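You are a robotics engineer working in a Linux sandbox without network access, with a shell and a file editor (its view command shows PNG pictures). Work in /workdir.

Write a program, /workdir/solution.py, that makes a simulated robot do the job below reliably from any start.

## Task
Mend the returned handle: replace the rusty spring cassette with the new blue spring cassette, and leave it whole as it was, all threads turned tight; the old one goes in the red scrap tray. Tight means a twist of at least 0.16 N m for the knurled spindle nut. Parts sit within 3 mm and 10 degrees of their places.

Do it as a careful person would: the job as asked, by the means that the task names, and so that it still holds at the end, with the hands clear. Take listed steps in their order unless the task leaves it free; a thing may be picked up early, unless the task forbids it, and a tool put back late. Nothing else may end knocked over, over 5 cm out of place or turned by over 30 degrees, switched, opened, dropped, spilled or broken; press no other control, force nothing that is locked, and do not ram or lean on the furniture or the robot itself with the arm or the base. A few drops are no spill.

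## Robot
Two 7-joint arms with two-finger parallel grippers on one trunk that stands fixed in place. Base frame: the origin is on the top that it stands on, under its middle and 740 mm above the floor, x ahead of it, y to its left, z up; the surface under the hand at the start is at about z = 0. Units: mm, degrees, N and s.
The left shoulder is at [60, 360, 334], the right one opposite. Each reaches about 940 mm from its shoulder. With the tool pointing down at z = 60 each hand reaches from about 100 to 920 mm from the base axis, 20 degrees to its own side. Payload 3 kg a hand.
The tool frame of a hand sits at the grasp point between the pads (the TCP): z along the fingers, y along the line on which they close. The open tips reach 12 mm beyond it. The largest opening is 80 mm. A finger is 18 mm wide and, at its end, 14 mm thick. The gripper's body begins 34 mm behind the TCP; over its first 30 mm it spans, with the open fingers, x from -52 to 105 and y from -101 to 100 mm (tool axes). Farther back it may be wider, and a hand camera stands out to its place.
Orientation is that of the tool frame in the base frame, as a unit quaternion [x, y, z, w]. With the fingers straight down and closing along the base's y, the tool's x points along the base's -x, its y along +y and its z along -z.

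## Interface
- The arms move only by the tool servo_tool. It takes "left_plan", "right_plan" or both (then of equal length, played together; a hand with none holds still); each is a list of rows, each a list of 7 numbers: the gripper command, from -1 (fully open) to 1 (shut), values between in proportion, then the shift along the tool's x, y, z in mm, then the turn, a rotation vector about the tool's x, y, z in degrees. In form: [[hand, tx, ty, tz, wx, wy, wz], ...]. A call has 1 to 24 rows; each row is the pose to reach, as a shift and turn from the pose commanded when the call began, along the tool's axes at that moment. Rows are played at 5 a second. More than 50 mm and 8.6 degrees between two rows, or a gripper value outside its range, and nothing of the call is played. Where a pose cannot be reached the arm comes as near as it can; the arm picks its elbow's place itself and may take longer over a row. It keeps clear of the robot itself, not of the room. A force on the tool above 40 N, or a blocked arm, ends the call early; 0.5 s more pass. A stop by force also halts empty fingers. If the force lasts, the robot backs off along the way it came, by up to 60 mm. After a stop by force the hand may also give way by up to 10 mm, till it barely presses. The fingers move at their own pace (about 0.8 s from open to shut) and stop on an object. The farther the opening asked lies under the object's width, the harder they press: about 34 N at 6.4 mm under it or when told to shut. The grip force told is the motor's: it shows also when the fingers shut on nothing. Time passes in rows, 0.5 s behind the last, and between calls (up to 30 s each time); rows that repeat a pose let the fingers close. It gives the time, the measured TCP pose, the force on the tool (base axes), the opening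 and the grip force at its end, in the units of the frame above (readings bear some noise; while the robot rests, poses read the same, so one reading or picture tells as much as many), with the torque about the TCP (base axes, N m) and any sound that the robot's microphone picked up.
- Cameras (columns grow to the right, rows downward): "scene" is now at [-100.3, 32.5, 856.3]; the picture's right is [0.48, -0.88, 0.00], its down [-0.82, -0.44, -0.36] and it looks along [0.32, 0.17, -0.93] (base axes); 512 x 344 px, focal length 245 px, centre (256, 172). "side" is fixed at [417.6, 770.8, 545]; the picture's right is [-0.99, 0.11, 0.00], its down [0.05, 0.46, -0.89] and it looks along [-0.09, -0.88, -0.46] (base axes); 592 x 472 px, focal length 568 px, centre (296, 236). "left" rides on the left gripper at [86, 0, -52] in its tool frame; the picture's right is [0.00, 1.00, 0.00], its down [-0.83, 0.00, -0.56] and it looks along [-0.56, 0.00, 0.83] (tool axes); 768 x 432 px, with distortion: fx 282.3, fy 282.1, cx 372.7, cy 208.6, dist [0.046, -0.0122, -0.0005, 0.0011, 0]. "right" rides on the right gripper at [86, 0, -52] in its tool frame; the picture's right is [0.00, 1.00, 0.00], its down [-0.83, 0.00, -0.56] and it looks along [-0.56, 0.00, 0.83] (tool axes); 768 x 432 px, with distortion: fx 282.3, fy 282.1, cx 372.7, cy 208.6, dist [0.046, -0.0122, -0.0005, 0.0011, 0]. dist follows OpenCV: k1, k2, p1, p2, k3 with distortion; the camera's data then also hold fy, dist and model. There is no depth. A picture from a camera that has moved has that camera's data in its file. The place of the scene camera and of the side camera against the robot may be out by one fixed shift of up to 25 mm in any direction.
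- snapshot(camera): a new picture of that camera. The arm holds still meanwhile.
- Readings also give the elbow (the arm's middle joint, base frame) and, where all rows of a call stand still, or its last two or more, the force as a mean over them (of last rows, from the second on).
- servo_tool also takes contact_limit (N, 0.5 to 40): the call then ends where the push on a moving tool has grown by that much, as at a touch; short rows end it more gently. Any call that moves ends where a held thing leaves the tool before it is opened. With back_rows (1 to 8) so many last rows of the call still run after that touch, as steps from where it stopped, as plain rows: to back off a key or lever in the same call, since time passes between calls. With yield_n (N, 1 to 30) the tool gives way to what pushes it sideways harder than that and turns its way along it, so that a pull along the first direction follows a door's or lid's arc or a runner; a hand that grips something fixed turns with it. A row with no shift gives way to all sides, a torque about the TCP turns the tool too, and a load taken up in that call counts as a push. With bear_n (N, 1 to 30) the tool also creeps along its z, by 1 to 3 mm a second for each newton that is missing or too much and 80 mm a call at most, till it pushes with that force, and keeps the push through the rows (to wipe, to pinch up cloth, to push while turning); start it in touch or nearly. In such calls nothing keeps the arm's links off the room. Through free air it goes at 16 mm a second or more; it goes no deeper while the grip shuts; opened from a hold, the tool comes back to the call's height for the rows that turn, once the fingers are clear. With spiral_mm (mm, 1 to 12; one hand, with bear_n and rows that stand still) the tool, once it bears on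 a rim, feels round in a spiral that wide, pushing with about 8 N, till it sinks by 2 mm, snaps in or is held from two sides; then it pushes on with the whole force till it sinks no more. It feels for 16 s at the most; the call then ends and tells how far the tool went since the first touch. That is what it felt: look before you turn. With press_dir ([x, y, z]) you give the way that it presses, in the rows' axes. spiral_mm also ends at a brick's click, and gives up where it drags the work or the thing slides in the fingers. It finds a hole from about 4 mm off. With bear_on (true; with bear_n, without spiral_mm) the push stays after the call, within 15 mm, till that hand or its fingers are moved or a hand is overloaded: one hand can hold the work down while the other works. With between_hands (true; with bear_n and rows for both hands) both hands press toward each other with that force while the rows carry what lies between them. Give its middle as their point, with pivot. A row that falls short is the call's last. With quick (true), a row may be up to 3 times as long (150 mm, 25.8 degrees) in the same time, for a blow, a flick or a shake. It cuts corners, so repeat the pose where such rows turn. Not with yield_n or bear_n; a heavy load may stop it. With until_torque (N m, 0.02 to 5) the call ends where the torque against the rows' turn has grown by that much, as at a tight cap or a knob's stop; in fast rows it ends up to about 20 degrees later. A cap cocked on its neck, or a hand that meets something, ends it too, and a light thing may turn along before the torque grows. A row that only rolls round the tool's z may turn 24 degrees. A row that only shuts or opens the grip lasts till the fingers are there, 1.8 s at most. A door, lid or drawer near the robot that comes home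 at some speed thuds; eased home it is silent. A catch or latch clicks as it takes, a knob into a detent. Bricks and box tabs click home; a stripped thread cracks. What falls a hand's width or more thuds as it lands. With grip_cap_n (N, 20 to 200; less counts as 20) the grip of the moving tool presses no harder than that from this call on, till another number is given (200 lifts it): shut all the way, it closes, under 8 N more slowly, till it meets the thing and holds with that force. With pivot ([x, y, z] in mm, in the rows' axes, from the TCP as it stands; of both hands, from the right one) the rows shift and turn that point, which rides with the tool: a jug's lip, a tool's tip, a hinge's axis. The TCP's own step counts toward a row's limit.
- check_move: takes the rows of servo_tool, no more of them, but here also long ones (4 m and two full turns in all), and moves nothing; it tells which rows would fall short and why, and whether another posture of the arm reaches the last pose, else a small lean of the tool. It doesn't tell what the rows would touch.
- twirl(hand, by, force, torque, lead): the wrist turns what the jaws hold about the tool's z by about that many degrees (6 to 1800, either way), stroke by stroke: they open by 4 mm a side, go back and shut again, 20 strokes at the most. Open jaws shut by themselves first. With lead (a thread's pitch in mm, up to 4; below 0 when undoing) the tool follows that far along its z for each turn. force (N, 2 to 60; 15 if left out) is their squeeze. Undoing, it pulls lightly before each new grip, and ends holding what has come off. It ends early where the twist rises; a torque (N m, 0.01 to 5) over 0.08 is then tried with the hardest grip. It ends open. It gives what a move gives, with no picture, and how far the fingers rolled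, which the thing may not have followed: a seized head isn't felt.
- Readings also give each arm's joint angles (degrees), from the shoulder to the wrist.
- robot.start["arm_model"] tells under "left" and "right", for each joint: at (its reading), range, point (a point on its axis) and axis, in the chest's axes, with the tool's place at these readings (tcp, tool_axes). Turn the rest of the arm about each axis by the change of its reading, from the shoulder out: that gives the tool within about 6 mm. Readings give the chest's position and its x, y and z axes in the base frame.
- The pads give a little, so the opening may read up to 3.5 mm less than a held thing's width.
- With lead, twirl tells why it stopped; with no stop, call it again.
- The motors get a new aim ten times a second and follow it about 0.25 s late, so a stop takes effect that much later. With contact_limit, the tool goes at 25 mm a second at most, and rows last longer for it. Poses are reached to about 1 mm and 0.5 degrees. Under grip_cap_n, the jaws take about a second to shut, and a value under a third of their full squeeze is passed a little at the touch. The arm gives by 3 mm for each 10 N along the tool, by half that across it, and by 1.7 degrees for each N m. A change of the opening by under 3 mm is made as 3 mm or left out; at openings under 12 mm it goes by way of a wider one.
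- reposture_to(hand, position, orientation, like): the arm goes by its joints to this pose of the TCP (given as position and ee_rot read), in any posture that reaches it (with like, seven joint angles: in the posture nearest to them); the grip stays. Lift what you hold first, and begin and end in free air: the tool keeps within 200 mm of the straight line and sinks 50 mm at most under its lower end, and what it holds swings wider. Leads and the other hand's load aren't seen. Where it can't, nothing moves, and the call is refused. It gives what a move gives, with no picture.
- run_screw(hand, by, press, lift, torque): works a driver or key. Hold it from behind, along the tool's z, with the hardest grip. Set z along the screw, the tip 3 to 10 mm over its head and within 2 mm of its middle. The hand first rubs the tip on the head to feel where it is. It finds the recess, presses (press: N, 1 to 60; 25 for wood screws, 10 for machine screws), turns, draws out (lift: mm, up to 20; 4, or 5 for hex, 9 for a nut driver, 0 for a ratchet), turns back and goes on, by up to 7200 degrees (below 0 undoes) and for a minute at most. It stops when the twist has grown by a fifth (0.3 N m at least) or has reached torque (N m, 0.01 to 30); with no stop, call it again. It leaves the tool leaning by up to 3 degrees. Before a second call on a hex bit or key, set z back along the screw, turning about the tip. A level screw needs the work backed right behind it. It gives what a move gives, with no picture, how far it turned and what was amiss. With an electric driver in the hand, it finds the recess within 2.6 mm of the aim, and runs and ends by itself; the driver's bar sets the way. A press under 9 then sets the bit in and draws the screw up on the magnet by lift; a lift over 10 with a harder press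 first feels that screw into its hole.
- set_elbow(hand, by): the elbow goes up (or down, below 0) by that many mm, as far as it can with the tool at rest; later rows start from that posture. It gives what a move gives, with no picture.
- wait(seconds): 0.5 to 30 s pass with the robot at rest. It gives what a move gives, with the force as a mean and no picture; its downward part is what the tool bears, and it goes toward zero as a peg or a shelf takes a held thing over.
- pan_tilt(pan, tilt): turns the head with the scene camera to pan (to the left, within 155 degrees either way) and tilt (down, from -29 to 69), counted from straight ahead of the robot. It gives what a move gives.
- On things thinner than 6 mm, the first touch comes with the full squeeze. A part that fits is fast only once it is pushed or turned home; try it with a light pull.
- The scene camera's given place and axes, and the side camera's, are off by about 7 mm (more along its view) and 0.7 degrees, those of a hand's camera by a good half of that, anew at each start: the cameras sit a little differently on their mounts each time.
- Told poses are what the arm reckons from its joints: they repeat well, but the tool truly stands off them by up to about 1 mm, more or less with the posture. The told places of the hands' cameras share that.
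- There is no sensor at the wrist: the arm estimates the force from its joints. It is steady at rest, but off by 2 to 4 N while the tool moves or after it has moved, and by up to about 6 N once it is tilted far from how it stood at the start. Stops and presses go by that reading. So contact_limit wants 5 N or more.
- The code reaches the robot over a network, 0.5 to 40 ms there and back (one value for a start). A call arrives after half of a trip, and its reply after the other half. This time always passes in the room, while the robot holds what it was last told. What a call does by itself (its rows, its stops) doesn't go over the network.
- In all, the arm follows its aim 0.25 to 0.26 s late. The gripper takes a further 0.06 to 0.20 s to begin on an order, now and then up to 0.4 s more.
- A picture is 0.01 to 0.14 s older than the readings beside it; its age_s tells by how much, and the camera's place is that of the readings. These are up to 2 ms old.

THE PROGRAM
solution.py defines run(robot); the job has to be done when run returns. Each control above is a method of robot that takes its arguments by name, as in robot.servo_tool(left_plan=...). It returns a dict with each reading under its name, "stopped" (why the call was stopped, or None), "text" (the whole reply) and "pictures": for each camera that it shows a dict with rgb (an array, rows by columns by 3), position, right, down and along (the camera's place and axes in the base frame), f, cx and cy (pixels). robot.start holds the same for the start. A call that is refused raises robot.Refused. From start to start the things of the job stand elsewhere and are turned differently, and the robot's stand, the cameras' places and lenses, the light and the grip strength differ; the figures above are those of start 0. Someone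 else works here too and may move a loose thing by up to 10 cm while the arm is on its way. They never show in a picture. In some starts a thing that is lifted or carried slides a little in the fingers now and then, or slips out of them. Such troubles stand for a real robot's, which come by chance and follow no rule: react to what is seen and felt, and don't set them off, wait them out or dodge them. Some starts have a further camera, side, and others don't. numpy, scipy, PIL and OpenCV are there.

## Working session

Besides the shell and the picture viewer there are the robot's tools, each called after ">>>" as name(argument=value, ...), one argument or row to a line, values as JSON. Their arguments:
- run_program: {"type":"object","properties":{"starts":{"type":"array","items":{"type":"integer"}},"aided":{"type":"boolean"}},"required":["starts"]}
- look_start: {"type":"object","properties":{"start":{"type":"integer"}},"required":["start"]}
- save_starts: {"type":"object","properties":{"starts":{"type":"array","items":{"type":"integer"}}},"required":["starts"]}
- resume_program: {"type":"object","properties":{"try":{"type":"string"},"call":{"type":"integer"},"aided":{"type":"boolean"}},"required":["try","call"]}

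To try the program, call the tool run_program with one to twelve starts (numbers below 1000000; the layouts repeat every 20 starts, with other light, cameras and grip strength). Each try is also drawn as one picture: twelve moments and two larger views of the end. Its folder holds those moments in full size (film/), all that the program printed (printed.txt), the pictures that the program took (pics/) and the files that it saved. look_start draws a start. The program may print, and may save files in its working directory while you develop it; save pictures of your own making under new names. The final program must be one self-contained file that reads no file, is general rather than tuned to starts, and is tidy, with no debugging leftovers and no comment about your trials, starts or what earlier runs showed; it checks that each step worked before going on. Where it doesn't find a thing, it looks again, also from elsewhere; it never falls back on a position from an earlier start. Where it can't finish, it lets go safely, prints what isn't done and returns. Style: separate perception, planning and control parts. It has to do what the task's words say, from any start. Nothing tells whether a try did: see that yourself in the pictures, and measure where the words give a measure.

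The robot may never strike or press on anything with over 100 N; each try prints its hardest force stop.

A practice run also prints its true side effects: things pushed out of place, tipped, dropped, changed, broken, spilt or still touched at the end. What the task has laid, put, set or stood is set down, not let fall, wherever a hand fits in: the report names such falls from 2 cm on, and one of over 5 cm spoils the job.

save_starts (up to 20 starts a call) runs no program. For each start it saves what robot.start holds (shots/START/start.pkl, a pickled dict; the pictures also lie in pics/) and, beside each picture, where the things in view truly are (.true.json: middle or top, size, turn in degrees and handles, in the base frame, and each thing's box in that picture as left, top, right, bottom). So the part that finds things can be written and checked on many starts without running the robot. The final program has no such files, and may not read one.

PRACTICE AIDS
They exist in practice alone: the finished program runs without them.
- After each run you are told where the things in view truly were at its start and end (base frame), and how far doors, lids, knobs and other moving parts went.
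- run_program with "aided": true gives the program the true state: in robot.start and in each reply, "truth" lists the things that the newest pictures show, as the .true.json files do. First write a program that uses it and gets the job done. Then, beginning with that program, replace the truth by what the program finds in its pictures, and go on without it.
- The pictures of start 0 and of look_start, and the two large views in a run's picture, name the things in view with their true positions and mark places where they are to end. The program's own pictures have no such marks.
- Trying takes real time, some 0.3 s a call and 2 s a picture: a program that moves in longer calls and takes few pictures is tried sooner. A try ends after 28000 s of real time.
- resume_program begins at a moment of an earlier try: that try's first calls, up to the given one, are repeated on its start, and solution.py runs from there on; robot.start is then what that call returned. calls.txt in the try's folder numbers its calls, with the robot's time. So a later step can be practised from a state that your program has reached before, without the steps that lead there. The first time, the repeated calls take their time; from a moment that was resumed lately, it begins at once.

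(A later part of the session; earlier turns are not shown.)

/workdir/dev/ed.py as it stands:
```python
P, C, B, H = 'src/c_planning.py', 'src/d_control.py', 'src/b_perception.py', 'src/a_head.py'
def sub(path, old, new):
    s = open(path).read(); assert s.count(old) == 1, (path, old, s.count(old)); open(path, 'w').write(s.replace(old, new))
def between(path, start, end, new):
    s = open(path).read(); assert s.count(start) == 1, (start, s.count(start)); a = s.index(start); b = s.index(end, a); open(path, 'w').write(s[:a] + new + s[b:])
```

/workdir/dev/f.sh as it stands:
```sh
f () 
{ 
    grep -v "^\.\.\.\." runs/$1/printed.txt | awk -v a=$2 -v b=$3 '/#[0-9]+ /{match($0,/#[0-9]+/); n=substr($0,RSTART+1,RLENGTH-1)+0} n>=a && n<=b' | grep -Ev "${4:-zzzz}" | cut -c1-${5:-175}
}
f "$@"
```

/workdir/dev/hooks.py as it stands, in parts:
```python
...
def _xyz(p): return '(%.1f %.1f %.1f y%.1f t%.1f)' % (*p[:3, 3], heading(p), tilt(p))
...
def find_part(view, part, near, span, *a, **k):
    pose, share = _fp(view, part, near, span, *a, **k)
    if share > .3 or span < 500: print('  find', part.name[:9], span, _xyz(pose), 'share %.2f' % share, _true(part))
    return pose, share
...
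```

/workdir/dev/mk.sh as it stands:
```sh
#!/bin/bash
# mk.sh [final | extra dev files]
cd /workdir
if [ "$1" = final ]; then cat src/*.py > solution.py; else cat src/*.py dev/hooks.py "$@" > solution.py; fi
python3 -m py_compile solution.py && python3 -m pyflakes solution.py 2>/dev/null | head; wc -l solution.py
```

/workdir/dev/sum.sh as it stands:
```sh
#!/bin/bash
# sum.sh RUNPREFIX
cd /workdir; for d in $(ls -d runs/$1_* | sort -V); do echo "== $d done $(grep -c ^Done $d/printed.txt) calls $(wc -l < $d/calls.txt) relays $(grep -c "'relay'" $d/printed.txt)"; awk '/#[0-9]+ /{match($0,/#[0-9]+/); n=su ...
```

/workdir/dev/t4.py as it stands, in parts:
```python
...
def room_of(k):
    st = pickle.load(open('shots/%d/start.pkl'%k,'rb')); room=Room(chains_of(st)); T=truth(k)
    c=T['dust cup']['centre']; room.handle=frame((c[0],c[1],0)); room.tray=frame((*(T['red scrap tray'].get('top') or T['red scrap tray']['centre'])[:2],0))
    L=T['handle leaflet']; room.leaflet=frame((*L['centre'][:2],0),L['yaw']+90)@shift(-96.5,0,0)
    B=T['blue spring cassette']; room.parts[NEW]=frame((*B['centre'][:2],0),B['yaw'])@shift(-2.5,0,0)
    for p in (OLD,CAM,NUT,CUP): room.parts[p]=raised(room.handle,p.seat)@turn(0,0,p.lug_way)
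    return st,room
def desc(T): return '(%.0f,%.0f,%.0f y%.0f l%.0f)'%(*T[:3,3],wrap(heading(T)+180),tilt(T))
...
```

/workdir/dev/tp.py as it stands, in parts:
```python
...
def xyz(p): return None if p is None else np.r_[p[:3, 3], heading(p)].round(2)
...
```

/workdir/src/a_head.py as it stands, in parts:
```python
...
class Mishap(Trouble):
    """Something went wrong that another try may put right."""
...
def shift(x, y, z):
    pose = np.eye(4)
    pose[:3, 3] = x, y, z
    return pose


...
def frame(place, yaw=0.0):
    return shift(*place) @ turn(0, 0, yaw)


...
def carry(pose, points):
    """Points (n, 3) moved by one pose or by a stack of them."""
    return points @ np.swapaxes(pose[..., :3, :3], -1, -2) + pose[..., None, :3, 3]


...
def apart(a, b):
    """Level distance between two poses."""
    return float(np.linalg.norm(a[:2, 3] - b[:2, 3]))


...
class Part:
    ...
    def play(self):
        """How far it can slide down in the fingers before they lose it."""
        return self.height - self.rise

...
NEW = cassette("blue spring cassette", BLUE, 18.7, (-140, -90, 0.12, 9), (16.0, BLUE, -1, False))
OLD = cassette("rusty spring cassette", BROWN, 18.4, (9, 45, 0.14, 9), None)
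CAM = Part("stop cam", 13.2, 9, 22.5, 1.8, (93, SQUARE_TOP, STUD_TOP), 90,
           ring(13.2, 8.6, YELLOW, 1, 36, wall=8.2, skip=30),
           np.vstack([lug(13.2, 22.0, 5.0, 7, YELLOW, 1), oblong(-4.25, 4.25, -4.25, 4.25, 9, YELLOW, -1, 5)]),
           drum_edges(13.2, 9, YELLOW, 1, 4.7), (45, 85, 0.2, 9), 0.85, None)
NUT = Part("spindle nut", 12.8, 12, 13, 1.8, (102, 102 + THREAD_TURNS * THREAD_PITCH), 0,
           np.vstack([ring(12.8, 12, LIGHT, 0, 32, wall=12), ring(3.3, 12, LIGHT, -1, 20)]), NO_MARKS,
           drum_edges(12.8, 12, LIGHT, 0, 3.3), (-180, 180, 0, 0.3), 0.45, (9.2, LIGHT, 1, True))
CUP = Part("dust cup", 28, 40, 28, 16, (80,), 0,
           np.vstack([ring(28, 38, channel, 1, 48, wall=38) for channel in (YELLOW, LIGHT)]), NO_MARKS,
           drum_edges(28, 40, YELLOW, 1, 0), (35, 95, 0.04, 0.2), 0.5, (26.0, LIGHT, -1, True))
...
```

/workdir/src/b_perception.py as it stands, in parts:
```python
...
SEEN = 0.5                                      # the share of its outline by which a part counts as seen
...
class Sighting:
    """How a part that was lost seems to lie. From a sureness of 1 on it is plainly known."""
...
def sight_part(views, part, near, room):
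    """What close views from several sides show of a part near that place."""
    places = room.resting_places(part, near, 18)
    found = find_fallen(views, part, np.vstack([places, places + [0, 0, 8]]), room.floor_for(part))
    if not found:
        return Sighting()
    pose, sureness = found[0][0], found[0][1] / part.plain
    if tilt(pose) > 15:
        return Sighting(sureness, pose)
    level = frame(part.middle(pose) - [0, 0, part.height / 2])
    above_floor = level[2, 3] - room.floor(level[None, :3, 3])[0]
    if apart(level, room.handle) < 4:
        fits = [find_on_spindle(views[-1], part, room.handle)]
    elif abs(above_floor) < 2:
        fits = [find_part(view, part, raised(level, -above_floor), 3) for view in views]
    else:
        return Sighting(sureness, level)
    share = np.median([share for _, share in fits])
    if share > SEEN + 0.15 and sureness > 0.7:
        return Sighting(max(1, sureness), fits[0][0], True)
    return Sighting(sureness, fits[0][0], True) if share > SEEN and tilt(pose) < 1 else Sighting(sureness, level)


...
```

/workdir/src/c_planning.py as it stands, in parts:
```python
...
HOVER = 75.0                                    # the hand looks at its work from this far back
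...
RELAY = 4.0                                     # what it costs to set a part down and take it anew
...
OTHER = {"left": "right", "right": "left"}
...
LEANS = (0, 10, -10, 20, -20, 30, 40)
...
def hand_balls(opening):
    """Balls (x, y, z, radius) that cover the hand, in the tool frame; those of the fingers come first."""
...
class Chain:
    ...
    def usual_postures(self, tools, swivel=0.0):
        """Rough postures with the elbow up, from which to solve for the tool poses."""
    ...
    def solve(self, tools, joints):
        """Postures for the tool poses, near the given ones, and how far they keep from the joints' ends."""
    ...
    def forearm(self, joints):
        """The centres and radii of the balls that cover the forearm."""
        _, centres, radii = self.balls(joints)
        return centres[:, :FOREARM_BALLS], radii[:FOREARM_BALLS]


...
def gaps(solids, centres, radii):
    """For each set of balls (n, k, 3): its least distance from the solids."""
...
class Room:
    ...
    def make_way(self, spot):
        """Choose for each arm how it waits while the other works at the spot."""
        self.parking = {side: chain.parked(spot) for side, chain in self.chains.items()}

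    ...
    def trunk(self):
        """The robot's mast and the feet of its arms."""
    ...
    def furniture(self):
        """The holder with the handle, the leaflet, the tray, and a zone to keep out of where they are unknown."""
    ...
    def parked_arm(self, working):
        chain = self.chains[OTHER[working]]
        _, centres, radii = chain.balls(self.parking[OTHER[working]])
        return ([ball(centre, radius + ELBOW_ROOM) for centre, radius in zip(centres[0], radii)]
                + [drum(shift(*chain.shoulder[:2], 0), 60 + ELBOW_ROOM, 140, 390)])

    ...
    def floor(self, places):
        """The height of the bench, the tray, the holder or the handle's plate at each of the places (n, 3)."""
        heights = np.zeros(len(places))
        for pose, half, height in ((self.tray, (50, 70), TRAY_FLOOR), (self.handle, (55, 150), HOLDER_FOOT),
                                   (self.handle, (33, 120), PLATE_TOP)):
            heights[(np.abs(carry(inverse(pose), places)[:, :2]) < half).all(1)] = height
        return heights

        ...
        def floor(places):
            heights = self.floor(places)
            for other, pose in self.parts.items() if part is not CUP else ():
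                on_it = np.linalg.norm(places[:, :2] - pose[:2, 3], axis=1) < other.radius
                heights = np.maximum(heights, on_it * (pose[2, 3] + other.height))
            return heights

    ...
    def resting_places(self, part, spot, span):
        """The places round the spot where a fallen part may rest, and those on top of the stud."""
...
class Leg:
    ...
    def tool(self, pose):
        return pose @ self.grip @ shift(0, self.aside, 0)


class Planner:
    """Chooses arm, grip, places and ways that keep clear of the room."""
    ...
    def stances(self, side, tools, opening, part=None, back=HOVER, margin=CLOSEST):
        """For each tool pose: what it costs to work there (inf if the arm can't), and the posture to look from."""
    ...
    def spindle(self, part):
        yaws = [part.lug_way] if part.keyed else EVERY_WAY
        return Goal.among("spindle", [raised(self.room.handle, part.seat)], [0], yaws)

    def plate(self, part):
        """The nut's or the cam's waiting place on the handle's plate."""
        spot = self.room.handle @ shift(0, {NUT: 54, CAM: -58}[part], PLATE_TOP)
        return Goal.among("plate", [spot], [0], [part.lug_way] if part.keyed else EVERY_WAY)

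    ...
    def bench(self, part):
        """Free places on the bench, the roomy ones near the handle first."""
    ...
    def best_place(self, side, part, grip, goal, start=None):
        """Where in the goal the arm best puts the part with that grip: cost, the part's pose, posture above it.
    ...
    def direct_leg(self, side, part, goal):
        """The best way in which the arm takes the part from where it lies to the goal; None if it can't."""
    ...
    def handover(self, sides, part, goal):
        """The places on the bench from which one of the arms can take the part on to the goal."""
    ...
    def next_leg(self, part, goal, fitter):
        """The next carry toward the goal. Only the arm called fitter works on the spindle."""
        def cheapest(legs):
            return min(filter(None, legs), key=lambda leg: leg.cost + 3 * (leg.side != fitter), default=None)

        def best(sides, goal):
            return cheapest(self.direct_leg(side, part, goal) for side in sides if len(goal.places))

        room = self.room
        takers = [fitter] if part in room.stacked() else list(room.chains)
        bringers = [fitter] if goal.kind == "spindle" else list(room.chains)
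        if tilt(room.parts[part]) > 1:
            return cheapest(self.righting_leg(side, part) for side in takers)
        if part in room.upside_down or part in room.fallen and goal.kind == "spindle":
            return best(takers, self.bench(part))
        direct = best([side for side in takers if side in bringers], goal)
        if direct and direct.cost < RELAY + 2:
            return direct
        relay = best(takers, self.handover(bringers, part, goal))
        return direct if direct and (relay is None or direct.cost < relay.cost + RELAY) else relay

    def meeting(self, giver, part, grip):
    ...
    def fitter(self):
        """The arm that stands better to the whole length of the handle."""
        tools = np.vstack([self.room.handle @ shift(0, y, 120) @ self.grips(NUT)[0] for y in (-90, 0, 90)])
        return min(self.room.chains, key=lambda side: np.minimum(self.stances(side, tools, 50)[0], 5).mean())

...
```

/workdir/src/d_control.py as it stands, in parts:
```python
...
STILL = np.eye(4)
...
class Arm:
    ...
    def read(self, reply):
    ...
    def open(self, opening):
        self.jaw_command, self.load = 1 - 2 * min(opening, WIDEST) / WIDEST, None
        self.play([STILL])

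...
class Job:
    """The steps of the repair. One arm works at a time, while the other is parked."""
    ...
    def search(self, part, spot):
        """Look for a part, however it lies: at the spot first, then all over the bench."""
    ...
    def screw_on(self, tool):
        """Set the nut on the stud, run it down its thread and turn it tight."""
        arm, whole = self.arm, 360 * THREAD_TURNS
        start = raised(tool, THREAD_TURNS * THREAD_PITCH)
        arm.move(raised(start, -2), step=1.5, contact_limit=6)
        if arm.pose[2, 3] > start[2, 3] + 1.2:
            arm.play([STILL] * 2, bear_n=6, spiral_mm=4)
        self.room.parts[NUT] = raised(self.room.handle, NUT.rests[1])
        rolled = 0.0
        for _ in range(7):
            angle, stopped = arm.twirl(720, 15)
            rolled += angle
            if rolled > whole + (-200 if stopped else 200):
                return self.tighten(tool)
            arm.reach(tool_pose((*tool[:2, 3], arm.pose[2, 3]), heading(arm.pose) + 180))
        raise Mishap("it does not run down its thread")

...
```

```bash
cd /workdir && python3 - <<'EOF'
import re
for l in open('/tmp/t39.txt'):
    sh=[float(x) for x in re.search(r'shares \[(.*?)\]',l).group(1).split()]
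    m=re.search(r'\], (\S+)\) d (\S+)',l); t=m and float(m.group(1)); d=m and float(m.group(2))
    if min(sh)>0.55 and (m is None or t not in (0,180) or d>14) or ('nut' in l and min(sh)>0.45) or (l.startswith(('035','036','039')) and min(sh)>.5): print(l.strip()[:150].replace('_start','_'))
EOF
```

```text
033_0 stop cam near [ 201. -121.   84.] z 80.0 true ([203.0, -115.0, 86.0], 6) d 7 shares [0.62 0.74 0.74] spread 2.0
033_0 stop cam near [ 200. -118.   84.] z 80.0 true ([202.0, -112.0, 86.0], 6) d 7 shares [0.89 0.65 0.81] spread 1.4
033_0 stop cam near [ 202. -108.   84.] z 80.0 true ([202.0, -112.0, 86.0], 6) d 4 shares [0.76 0.8  0.88] spread 1.3
033_17 stop cam near [249. -74.  84.] z 80.0 true ([251.0, -69.0, 86.0], 5) d 5 shares [0.68 0.76 0.82] spread 1.1
033_17 rusty spr near [373. -81.   4.] z 0.0 true None d -1 shares [1.   0.87 0.96] spread 0.4
033_3 dust cup near [ 270. -271.    4.] z 0.0 true None d -1 shares [0.99 0.92 0.82] spread 1.6
033_3 stop cam near [ 298. -112.   84.] z 80.0 true ([299.0, -107.0, 92.0], 25) d 5 shares [0.78 0.66 0.57] spread 5.3
033_7 stop cam near [381. -61.   4.] z 0.0 true None d -1 shares [0.92 0.74 0.74] spread 0.5
035_40 rusty spr near [339. 238.   4.] z 0.0 true ([342.0, 239.0, 7.0], 0) d 3 shares [0.94 0.68 0.61] spread 2.0
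035_40 blue spri near [  19. -161.    4.] z 0.0 true ([23.0, -157.0, 7.0], 0) d 6 shares [0.99 0.8  0.83] spread 0.6
035_40 dust cup near [ 299. -321.    4.] z 0.0 true ([301.0, -321.0, 20.0], 0) d 2 shares [1.   0.77 0.68] spread 0.4
035_45 blue spri near [ 191. -251.    4.] z 0.0 true ([192.0, -250.0, 7.0], 0) d 2 shares [0.98 0.88 0.9 ] spread 0.4
035_46 rusty spr near [ 299. -280.    4.] z 0.0 true ([302.0, -279.0, 7.0], 0) d 3 shares [0.9  0.57 0.57] spread 2.0
035_46 blue spri near [209. -18.   4.] z 0.0 true ([216.0, -17.0, 7.0], 0) d 7 shares [0.84 0.63 0.67] spread 0.5
035_55 blue spri near [376. 242.   4.] z 0.0 true ([376.0, 244.0, 7.0], 0) d 2 shares [0.98 0.9  0.93] spread 0.7
035_55 spindle n near [250.  85.  84.] z 80.0 true ([250.0, 85.0, 86.0], 0) d 0 shares [1.   0.81 0.71] spread 0.8
035_56 rusty spr near [138.  39.   4.] z 0.0 true ([141.0, 43.0, 7.0], 0) d 5 shares [0.94 0.79 0.76] spread 1.0
035_58 blue spri near [341. -71.   4.] z 0.0 true ([340.0, -72.0, 7.0], 0) d 2 shares [1.   0.82 0.84] spread 0.4
036_46 rusty spr near [ 299. -280.    4.] z 0.0 true ([302.0, -279.0, 7.0], 0) d 3 shares [0.91 0.59 0.51] spread 1.3
036_65 blue spri near [ 191. -252.    4.] z 0.0 true ([192.0, -250.0, 7.0], 0) d 2 shares [0.95 0.85 0.94] spread 0.6
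036_65 blue spri near [ 353. -229.    4.] z 0.0 true ([353.0, -228.0, 7.0], 0) d 1 shares [0.96 0.87 0.96] spread 0.7
036_75 rusty spr near [378. 318.   4.] z 0.0 true ([378.0, 319.0, 7.0], 0) d 1 shares [0.93 0.63 0.6 ] spread 1.4
036_75 rusty spr near [376. 308.   4.] z 0.0 true ([378.0, 319.0, 7.0], 0) d 12 shares [0.95 0.61 0.6 ] spread 1.2
036_75 blue spri near [  97. -122.    4.] z 0.0 true ([103.0, -119.0, 7.0], 0) d 6 shares [0.95 0.96 0.9 ] spread 0.5
036_75 blue spri near [  97. -121.    4.] z 0.0 true ([103.0, -119.0, 7.0], 0) d 6 shares [1.   0.91 0.98] spread 0.8
036_75 blue spri near [  93. -117.    4.] z 0.0 true ([102.0, -120.0, 7.0], 0) d 10 shares [0.93 0.9  0.98] spread 0.6
036_75 blue spri near [ 66. -81.   4.] z 0.0 true ([71.0, -79.0, 7.0], 0) d 5 shares [1.   0.74 0.76] spread 0.7
036_75 blue spri near [377. 358.   4.] z 0.0 true ([376.0, 359.0, 7.0], 0) d 2 shares [1.   0.95 0.95] spread 0.7
036_77 dust cup near [249. -20.  99.] z 80.0 true ([250.0, -20.0, 100.0], 0) d 1 shares [0.62 0.62 0.53] spread 1.0
036_77 dust cup near [237. -26.  99.] z 80.0 true ([250.0, -20.0, 100.0], 0) d 15 shares [0.59 0.6  0.58] spread 1.4
038_80 dust cup near [ 348. -193.    4.] z 0.0 true None d -1 shares [1.   0.93 0.93] spread 2.2
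039_100 rusty spr near [184. 209.   8.] z 4.0 true ([185.0, 212.0, 11.0], 0) d 3 shares [0.54 0.68 0.8 ] spread 1.5
039_100 rusty spr near [188. 210.   8.] z 4.0 true ([188.0, 214.0, 11.0], 0) d 4 shares [0.51 0.72 0.84] spread 1.2
039_100 blue spri near [ -57. -112.    4.] z 0.0 true ([-54.0, -110.0, 7.0], 0) d 4 shares [0.93 0.91 0.94] spread 0.9
039_100 blue spri near [ -51. -115.    4.] z 0.0 true ([-54.0, -110.0, 7.0], 0) d 6 shares [0.98 0.87 0.9 ] spread 1.2
039_105 blue spri near [ 192. -253.    4.] z 0.0 true ([192.0, -250.0, 7.0], 0) d 3 shares [0.95 0.88 0.89] spread 0.7
039_112 dust cup near [141. -81.   4.] z 0.0 true ([141.0, -80.0, 20.0], 0) d 1 shares [1.   0.75 0.71] spread 0.5
039_112 dust cup near [137. -82.   4.] z 0.0 true ([137.0, -80.0, 20.0], 0) d 2 shares [1.   0.75 0.72] spread 0.8
039_93 blue spri near [ 125. -129.    4.] z 0.0 true ([130.0, -126.0, 7.0], 0) d 6 shares [0.95 0.84 0.89] spread 0.5
```

```bash
cd /workdir && python3 - <<'EOF'
exec(open('dev/ed.py').read())
sub(B, '''    """What close views from several sides show of a part near that place."""
    places = room.resting_places(part, near, 18)
''', '''    """What close views from several sides show of a part near that place."""
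    fits = [find_part(view, part, frame((*near[:2], room.floor(near[None])[0])), 12) for view in views]
    if all(share > SEEN + 0.15 and apart(pose, fits[0][0]) < 2.5 for pose, share in fits):
        return Sighting(1, fits[0][0], True)
    places = room.resting_places(part, near, 18)
''')
EOF
cat dev/tp.py; cat > dev/t40.py <<'EOF'
import sys; sys.path.insert(0,'/workdir/dev')
exec(open('/workdir/dev/t4.py').read().split("if __name__")[0])
st,room=room_of(0); P=Planner(room); fit=P.fitter(); print(fit, xyz(room.parts[NEW]), xyz(room.handle))
room.parts={CUP:frame((300,-320,0)),OLD:frame((183,212,4)),NUT:P.plate(NUT).places[0],CAM:P.plate(CAM).places[0],NEW:frame((-56,-111.5,0),37)}
room.make_way(room.parts[NEW][:3,3])
for side in OTHER:
  for lean in LEANS:
    grips,c=P.grips(NEW,lean,True); tools=room.parts[NEW]@grips
    costs,q=P.stances(side,tools,NEW.opening,NEW); chain=room.chains[side]
    solids = room.trunk() + room.parked_arm(side) + room.furniture()
    hb=hand_balls(NEW.opening); g=gaps(solids,carry(tools,hb[:,:3]),hb[:,3]); g2=gaps(solids,carry(tools@shift(0,0,-HOVER),hb[:,:3]),hb[:,3])
    low,sl=chain.solve(tools,chain.usual_postures(tools,0)); fa=gaps(solids,*chain.forearm(low))
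    ok=np.minimum(g,g2)>3
    print(side,lean,'best %.1f'%costs.min(),'hand free',ok.sum(),'slack',sl[ok].round(),'forearm',fa[ok].round())
EOF
dev/mk.sh; python3 dev/t40.py
```

```text
import sys, json, glob, time
exec(open('/workdir/src/a_head.py').read() + open('/workdir/src/b_perception.py').read() + open('/workdir/src/c_planning.py').read())
np.set_printoptions(suppress=True, linewidth=200, precision=2)
def load(f):
    d = json.load(open(f[:-4] + '.json')); d['rgb'] = cv2.imread(f)[:, :, ::-1].copy(); return d
def xyz(p): return None if p is None else np.r_[p[:3, 3], heading(p)].round(2)
def overlay(view, outline, pose, k=4, half=70):
    pts = view.project(view.seen_edges(outline, pose)[0]); c = pts.mean(0).astype(int)
    im = np.clip(255 * (view.rgb / 1.3) ** .7, 0, 255).astype(np.uint8)
    im = cv2.copyMakeBorder(im, 400, 400, 400, 400, 0); c = np.clip(c, -200, 900)
    im = cv2.resize(im[c[1] + 400 - half:c[1] + 400 + half, c[0] + 400 - half:c[0] + 400 + half], None, fx=k, fy=k, interpolation=cv2.INTER_CUBIC)
    for p in pts: cv2.circle(im, tuple(((p - c + half + .5) * k - .5).round().astype(int).tolist()), 1, (0, 255, 0), -1)
    return im
def sheet(ims, cols, out='v/a.png'):
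    h = max(i.shape[0] for i in ims); w = max(i.shape[1] for i in ims)
    W = np.zeros((h * ((len(ims) + cols - 1) // cols), w * cols, 3), np.uint8)
    for n, i in enumerate(ims): W[n // cols * h:n // cols * h + i.shape[0], n % cols * w:n % cols * w + i.shape[1]] = i
    cv2.imwrite('/workdir/' + out, W[:, :, ::-1])

import pickle
def chains_of(start):
    chest = shift(*start['chest position']); chest[:3, :3] = np.array(start['chest axes']).T
    return {s: Chain(start['arm_model'][s], chest) for s in ('left', 'right')}
2005 solution.py
left [  21.08 -158.61    0.     40.  ] [200. -70.   0.   0.]
left 0 best inf hand free 4 slack [20. 35. 37. 37.] forearm [-46. -46. -46. -46.]
left 10 best inf hand free 0 slack [] forearm []
left -10 best inf hand free 5 slack [11. 22. 33. 43. 42.] forearm [-61. -65. -61. -56. -52.]
left 20 best inf hand free 3 slack [49. 52. 49.] forearm [-56. -47. -38.]
left -20 best inf hand free 6 slack [ 6. 15. 24. 32. 41. 49.] forearm [-56. -62. -53. -47. -43. -38.]
left 30 best 3.8 hand free 4 slack [52. 55. 58. 61.] forearm [-71. -60. -45. -28.]
left 40 best 2.5 hand free 4 slack [44. 49. 53. 56.] forearm [-44. -61. -62. -41.]
right 0 best inf hand free 4 slack [1. 1. 1. 1.] forearm [61. 61. 61. 61.]
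right 10 best inf hand free 0 slack [] forearm []
right -10 best inf hand free 5 slack [17. -1. -1. -1. -1.] forearm [-33.  18.  15.  25.  36.]
right 20 best inf hand free 3 slack [12. 14. -1.] forearm [-13.  34.   3.]
right -20 best inf hand free 6 slack [12. 13. 14. 14. -1. -1.] forearm [-13.   5.  27.  34.   1.   3.]
right 30 best inf hand free 7 slack [11. 11. 10.  9. -1. -1. -1.] forearm [ 28.  50.  70.  72. -25. -26. -26.]
right 40 best 7.1 hand free 4 slack [14. 12. 10.  8.] forearm [48. 69. 59. 59.]
```

```bash
cd /workdir && cat >> dev/t40.py <<'EOF'
goal=P.spindle(NEW); h=P.handover([fit],NEW,goal); print(len(h.places),h.costs.min())
for side in OTHER:
    leg=P.direct_leg(side,NEW,h); print(side,leg and (desc(leg.tool(room.parts[NEW])),leg.cost))
    for lean in (30,40):
        grips,c=P.grips(NEW,lean,True); costs,q=P.stances(side,room.parts[NEW]@grips,NEW.opening,NEW)
        for i in np.flatnonzero(np.isfinite(costs)): print('  ',side,lean,desc(room.parts[NEW]@grips[i]),costs[i].round(1),q[i].round(),P.best_place(side,NEW,grips[i],h)[0],P.best_place(side,NEW,grips[i],P.bench(NEW))[0])
EOF
python3 dev/t40.py | tail -22
```

```text
left [  21.08 -158.61    0.     40.  ] [200. -70.   0.   0.]
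left 0 best inf hand free 4 slack [20. 35. 37. 37.] forearm [-46. -46. -46. -46.]
left 10 best inf hand free 0 slack [] forearm []
left -10 best inf hand free 5 slack [11. 22. 33. 43. 42.] forearm [-61. -65. -61. -56. -52.]
left 20 best inf hand free 3 slack [49. 52. 49.] forearm [-56. -47. -38.]
left -20 best inf hand free 6 slack [ 6. 15. 24. 32. 41. 49.] forearm [-56. -62. -53. -47. -43. -38.]
left 30 best 3.8 hand free 4 slack [52. 55. 58. 61.] forearm [-71. -60. -45. -28.]
left 40 best 2.5 hand free 4 slack [44. 49. 53. 56.] forearm [-44. -61. -62. -41.]
right 0 best inf hand free 4 slack [1. 1. 1. 1.] forearm [61. 61. 61. 61.]
right 10 best inf hand free 0 slack [] forearm []
right -10 best inf hand free 5 slack [17. -1. -1. -1. -1.] forearm [-33.  18.  15.  25.  36.]
right 20 best inf hand free 3 slack [12. 14. -1.] forearm [-13.  34.   3.]
right -20 best inf hand free 6 slack [12. 13. 14. 14. -1. -1.] forearm [-13.   5.  27.  34.   1.   3.]
right 30 best inf hand free 7 slack [11. 11. 10.  9. -1. -1. -1.] forearm [ 28.  50.  70.  72. -25. -26. -26.]
right 40 best 7.1 hand free 4 slack [14. 12. 10.  8.] forearm [48. 69. 59. 59.]
10 6.2047851313594125
left None
   left 30 (-57,-116,19 y-98 l30) 3.8 [ 70.  41.  36. 106. -20.  72.  19.] inf 7.901933672339597
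   left 40 (-61,-114,19 y-158 l40) 10.0 [155.  44. -41. 110.   1.  66. -44.] inf 6.9042171474571585
   left 40 (-61,-115,19 y-143 l40) 2.5 [148.  47. -39. 102.   7.  75. -37.] inf 6.065113792716409
right None
   right 40 (-61,-114,19 y-158 l40) 7.1 [147.   5.  -6. 161. -49.  48. -17.] inf 4.071569832059351
```

```bash
cd /workdir && python3 - <<'EOF'
exec(open('dev/ed.py').read())
sub(P, '''        return direct if direct and (relay is None or direct.cost < relay.cost + RELAY) else relay
''', '''        if direct and (relay is None or direct.cost < relay.cost + RELAY):
            return direct
        return relay or best(takers, self.bench(part))
''')
sub(C, '''        if arm.pose[2, 3] > start[2, 3] + 1.2:
            arm.play([STILL] * 2, bear_n=6, spiral_mm=4)
''', '''        arm.play([STILL] * 2, bear_n=6, spiral_mm=4)
''')
sub(C, '''            rolled += angle
''', '''            rolled += angle
            if arm.opening < 2 * NUT.radius:
                raise Mishap("it has not caught on its thread")
''')
EOF
cat > dev/nutoff.py <<'EOF'


# ---- dev: nut taken off centre ----
_take1 = Job.take
_N = dict(n=0)
def _take2(self, part, leg):
    if part is NUT and leg.goal.kind == 'spindle' and _N['n'] == 0:
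        _N['n'] += 1
        rng = np.random.default_rng(int(abs(self.room.handle[:2, 3].sum()) * 1000))
        off = rng.choice([-3, -2.3, 2.3, 3]); tool = leg.tool(self.room.parts[part])
        self.room.parts[part] = shift(*tool[:3, 0] * off) @ self.room.parts[part]
        print('  NUT OFFSET', off, _xyz(self.room.handle))
    return _take1(self, part, leg)
Job.take = _take2
EOF
dev/mk.sh dev/nutoff.py; dev/f.sh 039_start93 0 9999 look | grep -n -B12 -A12 "lead=1" | sed -n 1,60p | cut -c1-200
```

```text
2022 solution.py
161-  spindle stop cam (299.8 -119.5 93.0 y91.6 t0.0) dz 0.0 share 0.68 TRUE [300.0, -115.0, 98.0] y-89.0 t0
162-Done: fit the stop cam
163-  leg spindle n ('left', '(300.3 -67.8 93.8 y-89.8 t0.0)', 'aside 0', 'direct', 'cost 0.0') 0.1s
164-   #147 402s l servo3  (300.9 -67.9 168.6 y-89.8 t0.3) f[0,-1,3] op46.6/0 T0.20  
165-  find spindle n 12 (300.8 -68.2 80.0 y-164.8 t0.0) share 0.62 TRUE [301.0, -66.0, 86.0] y160.0 t0
166-   #149 402s l servo1  (300.8 -68.3 168.6 y-89.8 t0.2) f[0,-1,3] op46.6/0 T0.21  
167-   #150 403s l servo2  (301.3 -68.6 133.8 y-89.8 t0.3) f[0,-2,1] op46.6/0 T0.26  
168-   #151 406s l servo9 contac=10 (301.6 -68.6 93.5 y-89.8 t0.3) f[0,-2,2] op46.6/0  
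169-   #152 407s l servo3 grip_c=40 (301.7 -68.4 94.1 y-89.8 t0.2) f[0,-2,2] op24.4/35  
170-   #153 409s l servo8  (300.6 -68.3 140.9 y-89.8 t0.3) f[1,1,0] op24.4/35  
171-   #154 410s l repos  (299.9 -120.3 141.6 y-89.8 t0.2) q[62,15,2,130,-1,34,-26] f[1,-1,2] op24.4/35 T0.17  dq 2
172-   #155 414s l servo14 contac=6 (300.0 -120.0 123.2 y-89.8 t0.2) f[1,-2,2] op24.4/35 T0.15 row14 TOUCH 
173:   #156 448s l twirl by=720 force=15 lead=1 (299.6 -119.2 119.8 y-109.8 t0.1) q[46,19,17,130,-10,32,-39] f[1,-2,2] op5.5/20 fingers rolled: 380.0 | strokes: 3 | stopped: the g
174-   #157 449s l servo1  (299.6 -119.2 119.8 y-109.8 t0.1) f[1,-2,2] op5.2/35  
175:   #158 481s l twirl by=720 force=15 lead=1 (299.4 -120.0 120.0 y-177.0 t0.5) q[28,22,34,129,-22,35,-98] f[0,-1,1] op12.2/0 fingers rolled: 220.0 | strokes: 5 | stopped: it tu
176-   #159 482s l servo1  (299.4 -120.0 120.0 y-177.0 t0.0) f[0,-2,1] op5.2/35  
177:   #160 560s l twirl by=720 force=15 lead=1 (299.7 -119.8 120.1 y-105.7 t0.1) q[33,21,30,130,-18,33,-30] f[2,-2,2] op12.2/0 fingers rolled: 605.0 | strokes: 10 | stopped: it t
178-   #161 561s l servo1  (299.7 -119.8 120.1 y-105.7 t0.1) f[2,-2,2] op5.2/35  
179:   #162 620s l twirl by=720 force=15 lead=1 (298.4 -120.2 120.1 y-132.0 t0.4) q[26,22,36,129,-23,35,-52] f[1,-3,1] op12.2/0 fingers rolled: 560.0 | strokes: 8 
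180-   #163 621s l servo1  (299.0 -120.6 120.2 y-132.1 t0.1) f[-2,-5,1] op5.2/35 T0.14  
181:   #164 658s l twirl by=720 force=15 lead=1 (299.8 -119.8 120.2 y-149.6 t0.6) q[22,24,40,129,-26,36,-68] f[0,-4,2] op12.2/0 T0.19 fingers rolled: 214.0 | strokes: 5 | stopped:
182-   #165 660s l servo1  (299.7 -119.7 120.2 y-149.6 t0.4) f[1,-3,2] op5.2/35 T0.17  
183:   #166 694s l twirl by=720 force=15 lead=1 (300.6 -119.9 119.1 y-178.3 t0.0) q[17,26,45,129,-31,37,-93] f[1,-1,2] op12.2/0 fingers rolled: 187.0 | strokes: 5 | stopped: it tu
184-   #167 695s l servo1  (300.6 -119.9 119.1 y-178.3 t0.0) f[1,-1,2] op35.1/0  
185-   #168 698s l servo10  (299.7 -119.7 116.2 y-99.8 t0.2) f[1,-2,2] op35.1/0 T0.15  
186-   #169 699s l servo3 grip_c=40 (299.8 -119.7 116.1 y-99.8 t0.2) f[2,-3,2] op5.2/35 T0.16  
187-The spindle nut: it does not turn tight. Trying again.
188-   #170 700s l servo1  (299.8 -119.7 116.0 y-99.8 t0.2) f[1,-3,2] op45.1/0 T0.13  
189-   #171 701s l servo3  (299.2 -119.5 191.7 y-99.8 t0.2) f[0,-2,0] op45.1/0 T0.13  
190-   #172 703s l repos  (301.8 -144.7 218.9 y-104.2 t16.4) q[51,18,17,110,-13,68,-29] f[2,-2,3] op45.1/0 T0.21  dq 1
191-   #173 704s l repos  (288.8 -160.3 279.4 y-104.8 t33.9) q[74,24,-1,92,-17,93,-29] f[1,-3,2] op45.1/0 T0.24  dq 2
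192-   #175 706s l repos  (280.9 -86.4 279.8 y-60.0 t9.9) q[68,0,-4,124,1,65,3] f[0,-1,1] op45.1/0  dq 4
193-  spindle spindle n (299.8 -119.5 102.0 y0.2 t0.0) dz 0.0 share 0.35 TRUE [461.0, -268.0, 13.0] y167.0 t90
194-  spindle spindle n (299.8 -119.5 102.0 y0.2 t0.0) dz 0.0 share 0.26 TRUE [461.0, -268.0, 13.0] y167.0 t90
195-   #177 708s l repos  (294.1 -84.3 233.2 y-114.9 t19.6) q[68,2,-1,132,-25,51,-32] f[1,-2,2] op45.1/0 T0.20  dq 6
```

>>> run_program(
  starts=[1,3,4,13],
  aided=true,
)

```text
start 1: the program ran to its end; ended at 618 s after 172 calls; force stops 0; side effects: none; picture: runs/040_start1/film.png
truly, at the start (base frame, mm): blue spring cassette middle [358.0, -275.0, 7.0], turned -49.0 degrees; dust cup middle [300.0, -20.0, 100.0], turned -90.0 degrees; red scrap tray top [290.0, 260.0, 4.0], turned -90.0 degrees; returns carton middle [620.0, 410.0, 65.0], turned -88.0 degrees; handle leaflet middle [539.0, 37.0, 133.0], turned -80.0 degrees; foam block middle [870.0, 340.0, 130.0]; test bin middle [620.0, -500.0, 38.0], turned -93.0 degrees; red scrap tray middle [290.0, 260.0, 13.0], turned -90.0 degrees
truly, at the end (base frame, mm): blue spring cassette middle [300.0, -22.0, 87.0], turned -89.0 degrees; dust cup middle [300.0, -20.0, 100.0], turned -60.0 degrees; rusty spring cassette middle [305.0, 259.0, 11.0], turned 2.0 degrees; red scrap tray top [290.0, 260.0, 4.0], turned -90.0 degrees; test bin middle [620.0, -500.0, 38.0], turned -93.0 degrees
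................................................................................................................................................................................................................................................................................................................................................................................................................................................................................................................................................................................................................................................................................................................................................................................................................................................................................................................................................................................................................................................................................................................................................................................................................................................................................................................................................................................................................................................................................................................................................................................................................................................................................................................................................................................................................................................................................................................................................................................................................................................................................................................................................................................................................................................................................................................................................................................................................................................................................................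...................................................................................................

start 3: the program ran to its end; ended at 661 s after 191 calls; force stops 0; side effects: none; picture: runs/040_start3/film.png
truly, at the start (base frame, mm): blue spring cassette middle [182.0, -86.0, 7.0], turned -166.0 degrees; dust cup middle [300.0, -70.0, 100.0], turned -90.0 degrees; red scrap tray top [290.0, 210.0, 4.0], turned -90.0 degrees; handle leaflet middle [487.0, -124.0, 133.0], turned -93.0 degrees; returns carton middle [620.0, 360.0, 65.0], turned -88.0 degrees; foam block middle [870.0, 290.0, 130.0]; test bin middle [620.0, -550.0, 38.0], turned -93.0 degrees; red scrap tray middle [290.0, 210.0, 13.0], turned -90.0 degrees
truly, at the end (base frame, mm): blue spring cassette middle [300.0, -72.0, 87.0], turned -89.0 degrees; dust cup middle [300.0, -70.0, 100.0], turned -60.0 degrees; rusty spring cassette middle [308.0, 211.0, 11.0], turned 3.0 degrees; red scrap tray top [290.0, 210.0, 4.0], turned -90.0 degrees
..............................................................................................................................................................................................................................................................................................................................................................................................................................................................................................................................................................................................................................................................................................................................................................................................................................................................................................................................................................................................................................................................................................................................................................................................................................................................................................................................................................................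.....................................................................................................................................................................................................................................................................................................................................................................................................................................................................................................................................................................................................................................................................................................................................................................................................................................................................................................................................................................................................................................................................................................................................................................................................................

start 4: the program ran to its end; ended at 888 s after 377 calls; force stops 1, the hardest at 40 N; side effects: none; picture: runs/040_start4/film.png
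truly, at the start (base frame, mm): blue spring cassette middle [351.0, -225.0, 7.0], turned 161.0 degrees; dust cup middle [300.0, -20.0, 100.0], turned -90.0 degrees; red scrap tray top [290.0, 260.0, 4.0], turned -90.0 degrees; foam block middle [870.0, 340.0, 130.0]; returns carton middle [620.0, 410.0, 65.0], turned -88.0 degrees; test bin middle [620.0, -500.0, 38.0], turned -93.0 degrees; handle leaflet middle [537.0, -37.0, 133.0], turned -91.0 degrees; foam block middle [970.0, 340.0, 130.0]
truly, at the end (base frame, mm): blue spring cassette middle [300.0, -23.0, 87.0], turned -90.0 degrees; stop cam middle [300.0, -16.0, 98.0], turned -89.0 degrees; dust cup middle [141.0, -80.0, 20.0], turned -90.0 degrees; rusty spring cassette middle [284.0, 257.0, 11.0], turned -39.0 degrees; red scrap tray top [290.0, 260.0, 4.0], turned -90.0 degrees
..........................................................................................................................................................................................................................................................................................................................................................................................................................................................................................................................................................................................................................................................................................................................................................................................................................................................................................................................................................................................................................................................................................................................................................................................................................................................................................................................................................................................................................................................................................................................................................................................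.........................................................................................................................................................................................................................................................................................................................................................................................................................................................................................................................................................................................................................................................................................................................................................................................................................................................................................................................................................................................................

start 13: the program ran to its end; ended at 684 s after 177 calls; force stops 0; side effects: none; picture: runs/040_start13/film.png
truly, at the start (base frame, mm): blue spring cassette middle [133.0, -135.0, 7.0], turned -4.0 degrees; dust cup middle [300.0, -120.0, 100.0], turned -90.0 degrees; red scrap tray top [290.0, 160.0, 4.0], turned -90.0 degrees; handle leaflet middle [582.0, -152.0, 133.0], turned -96.0 degrees; foam block middle [870.0, 240.0, 130.0]; returns carton middle [620.0, 310.0, 65.0], turned -88.0 degrees
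truly, at the end (base frame, mm): blue spring cassette middle [300.0, -123.0, 87.0], turned -91.0 degrees; dust cup middle [300.0, -120.0, 100.0], turned -60.0 degrees; rusty spring cassette middle [307.0, 159.0, 11.0], turned 2.0 degrees; red scrap tray top [290.0, 160.0, 4.0], turned -90.0 degrees; test bin middle [620.0, -600.0, 38.0], turned -93.0 degrees
....................................................................................................................................................................................................................................................................................................................................................................................................................................................................................................................................................................................................................................................................................................................................................................................................................................................................................................................................................................................................................................................................................................................................................................................................................................................................................................................................................................................................................................................................................................................................................................................................................................................................................................................................................................................................................................................................................................................................................................................................................................................................................................................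...............................................................................................................................................................................................................................................................................................................................................................................................................................................................................
```

```bash
cd /workdir && for s in 1 3 13 4; do echo == $s; grep -A22 "NUT OFFSET" runs/040_start$s/printed.txt | grep -v look | sed -n '1p;7,17p' | cut -c1-250; done; dev/sum.sh 040 | grep -v " look "
```

```text
== 1
  NUT OFFSET -2.3 (300.2 -19.5 0.0 y-0.3 t0.0)
   #129 375s l repos  (299.7 -19.7 140.4 y-90.4 t0.2) q[52,4,6,147,0,29,-32] f[0,0,0] op25.1/40 T0.17  dq 6
   #130 379s l servo14 contac=6 (300.4 -19.3 123.9 y-90.4 t0.2) f[1,-1,1] op25.1/40 T0.27 row14 TOUCH 
   #131 386s l servo2 bear_n=6 spiral=4 (300.2 -22.4 121.9 y-90.2 t0.2) f[2,1,1] op24.7/40 the left: [-0.4, -2.8, -1.7] | row2 SANK 
   #132 437s l twirl by=720 force=15 lead=1 (300.1 -20.0 119.2 y-90.0 t0.6) q[37,8,20,147,-7,26,-27] f[1,1,-1] op38.8/0 T0.18 fingers rolled: 720.0 | strokes: 6 
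   #133 438s l servo1  (300.2 -20.0 119.2 y-90.0 t0.3) f[1,1,-1] op24.3/40 T0.22  
   #134 479s l twirl by=720 force=15 lead=1 (300.2 -19.7 117.4 y89.0 t0.1) q[-10,19,63,145,-34,30,-189] f[2,0,-1] op38.8/0 fingers rolled: 720.0 | strokes: 5 
   #135 480s l servo1  (300.2 -19.7 117.4 y89.0 t0.1) f[2,0,-1] op24.3/40  
   #136 532s l twirl by=720 force=15 lead=1 (300.2 -20.0 115.6 y88.3 t0.6) q[-13,22,66,144,-41,33,-185] f[1,0,-1] op38.8/0 fingers rolled: 720.0 | strokes: 5 
   #137 533s l servo1  (300.1 -20.0 115.6 y88.2 t0.6) f[0,1,1] op24.3/40  
   #138 572s l twirl by=720 force=15 lead=1 (300.2 -20.2 114.6 y-79.9 t0.2) q[22,10,34,147,-13,26,-13] f[1,1,0] op38.8/0 T0.27 fingers rolled: 109.0 | strokes: 4 | stopped: it turns too hard, or the strokes slip, at about 0.34 N m 
   #139 573s l servo1  (300.2 -20.2 114.6 y-79.9 t0.2) f[1,1,0] op35.7/0 T0.28  
== 3
  NUT OFFSET 3.0 (299.7 -70.0 0.0 y-0.3 t0.0)
   #146 416s l servo8  (300.6 -14.4 140.6 y-90.4 t0.2) f[2,0,1] op24.8/44 T-0.22  
   #147 416s l repos  (299.3 -70.6 140.7 y-90.4 t0.2) q[55,10,5,139,-2,31,-28] f[0,-1,0] op24.8/44  dq 5
   #148 420s l servo15 contac=6 (299.8 -70.4 123.7 y-90.4 t0.2) f[1,-2,2] op24.8/44 row15 TOUCH 
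   #149 426s l servo2 bear_n=6 spiral=4 (299.9 -69.4 121.6 y-90.6 t0.5) f[-1,-2,1] op24.4/44 the left: [0.0, 1.1, -2.0] | row2 SANK 
   #150 469s l twirl by=720 force=15 lead=1 (299.9 -70.2 120.4 y88.7 t0.2) q[0,25,58,137,-38,35,-184] f[1,-1,2] op38.8/0 fingers rolled: 720.0 | strokes: 5 
   #151 470s l servo1  (299.9 -70.2 120.4 y88.7 t0.2) f[1,-1,3] op24.4/44  
   #152 521s l twirl by=720 force=15 lead=1 (300.0 -69.8 119.4 y88.4 t0.9) q[-5,29,62,136,-44,39,-180] f[1,-1,1] op38.8/0 fingers rolled: 720.0 | strokes: 5 
   #153 522s l servo1  (300.0 -69.8 119.5 y88.4 t0.2) f[1,0,1] op24.4/44  
   #154 573s l twirl by=720 force=15 lead=1 (300.0 -69.4 119.1 y88.4 t0.7) q[-6,30,64,136,-47,39,-178] f[3,-1,0] op39.2/0 fingers rolled: 720.0 | strokes: 5 
   #155 574s l servo1  (300.1 -69.5 119.1 y88.4 t0.3) f[4,4,2] op24.8/44 T-0.18  
   #156 610s l twirl by=720 force=15 lead=1 (299.4 -69.8 118.6 y-55.9 t0.0) q[31,14,28,139,-14,29,15] f[1,-1,1] op39.6/0 fingers rolled: 25.0 | strokes: 4 | stopped: it turns too hard, or the strokes slip, at about 0.52 N m 
== 13
  NUT OFFSET -3.0 (300.6 -119.8 0.0 y0.1 t0.0)
   #134 413s l repos  (300.2 -119.6 140.0 y-89.8 t0.3) q[61,15,2,130,-1,35,-26] f[1,1,0] op24.8/35  dq 2
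   #135 416s l servo14 contac=6 (300.4 -119.9 123.3 y-89.8 t0.3) f[0,0,2] op24.8/35 row14 TOUCH 
   #136 424s l servo2 bear_n=6 spiral=4 (300.5 -123.2 121.5 y-89.8 t0.3) f[1,1,2] op24.8/35 the left: [0.1, -3.2, -1.9] | row2 SANK 
   #137 465s l twirl by=720 force=15 lead=1 (300.6 -120.1 119.4 y90.0 t0.6) q[10,30,52,128,-39,40,-180] f[1,2,2] op38.6/0 fingers rolled: 720.0 | strokes: 5 
   #138 466s l servo1  (300.7 -119.1 119.7 y90.2 t0.2) f[2,1,2] op24.4/35  
   #139 517s l twirl by=720 force=15 lead=1 (300.7 -119.8 117.1 y89.4 t0.4) q[5,35,58,127,-46,43,-176] f[1,1,1] op38.6/0 fingers rolled: 720.0 | strokes: 5 
   #140 518s l servo1  (300.7 -119.9 117.2 y89.4 t0.3) f[1,0,1] op24.4/35 T0.15  
   #141 569s l twirl by=720 force=15 lead=1 (300.6 -120.1 114.9 y88.9 t0.3) q[4,36,59,127,-48,44,-175] f[-1,1,2] op38.9/0 fingers rolled: 720.0 | strokes: 5 
   #142 570s l servo1  (300.7 -120.1 115.0 y89.2 t0.0) f[1,-3,1] op24.8/35 T-0.19  
   #143 635s l twirl by=720 force=15 lead=1 (299.6 -119.1 116.6 y90.0 t0.5) q[2,36,60,127,-49,43,-174] f[1,1,1] op39.3/0 fingers rolled: 720.0 | strokes: 7 
   #144 636s l servo1  (299.5 -119.1 117.1 y90.0 t0.5) f[1,1,1] op35.3/0  
== 4
  NUT OFFSET -2.3 (300.1 -19.7 0.0 y0.1 t0.0)
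The spindle nut: it has slipped out of the fingers. Trying again.
   #220 546s l servo1  (299.8 33.1 126.8 y-89.9 t0.2) f[1,2,-1] op45.6/0 stops so far: 1, the hardest at 40 N 
   #221 547s l servo3  (300.1 33.9 201.8 y-89.9 t0.2) f[2,1,0] op45.6/0 stops so far: 1, the hardest at 40 N 
   #222 549s l repos  (270.7 2.8 279.6 y-134.7 t34.0) q[75,-10,-3,139,-32,72,-47] f[2,0,0] op45.6/0 stops so far: 1, the hardest at 40 N dq 2
   #224 550s l repos  (319.1 66.5 279.7 y-120.2 t10.0) q[54,-21,-1,149,-12,57,-61] f[1,1,0] op45.6/0 stops so far: 1, the hardest at 40 N dq 1
  spindle spindle n (300.1 -19.7 102.0 y0.1 t0.0) dz 0.0 share 0.29 TRUE [298.0, 34.0, 86.0] y-173.0 t0
  spindle spindle n (300.1 -19.7 102.0 y0.1 t0.0) dz 0.0 share 0.11 TRUE [298.0, 34.0, 86.0] y-173.0 t0
   #226 552s l repos  (268.8 -6.8 191.6 y-150.0 t30.2) q[74,-4,-4,147,-41,50,-50] f[0,0,1] op45.6/0 stops so far: 1, the hardest at 40 N dq 3
   #228 556s l repos  (286.3 -2.1 181.5 y45.1 t0.2) q[59,-6,-1,151,0,35,103] f[1,1,0] op45.6/0 stops so far: 1, the hardest at 40 N dq 1
   #230 560s l repos  (290.4 25.6 181.3 y-60.3 t0.2) q[57,-9,-2,154,0,35,-4] f[1,1,0] op45.6/0 stops so far: 1, the hardest at 40 N dq 2
   #232 563s l repos  (316.2 14.4 181.3 y-164.9 t0.2) q[58,-5,-4,150,0,35,-111] f[0,1,1] op45.6/0 stops so far: 1, the hardest at 40 N dq 5
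== runs/040_start1 done 9 calls 172 relays 0
== runs/040_start3 done 9 calls 191 relays 1
== runs/040_start4 done 7 calls 377 relays 0
   #77 The rusty: it has slipped out of the fingers.
   #219 The spindle nut: it has slipped out of the fingers.
   #251 The spindle nut: it has slipped out of the fingers.
== runs/040_start13 done 9 calls 177 relays 0
```

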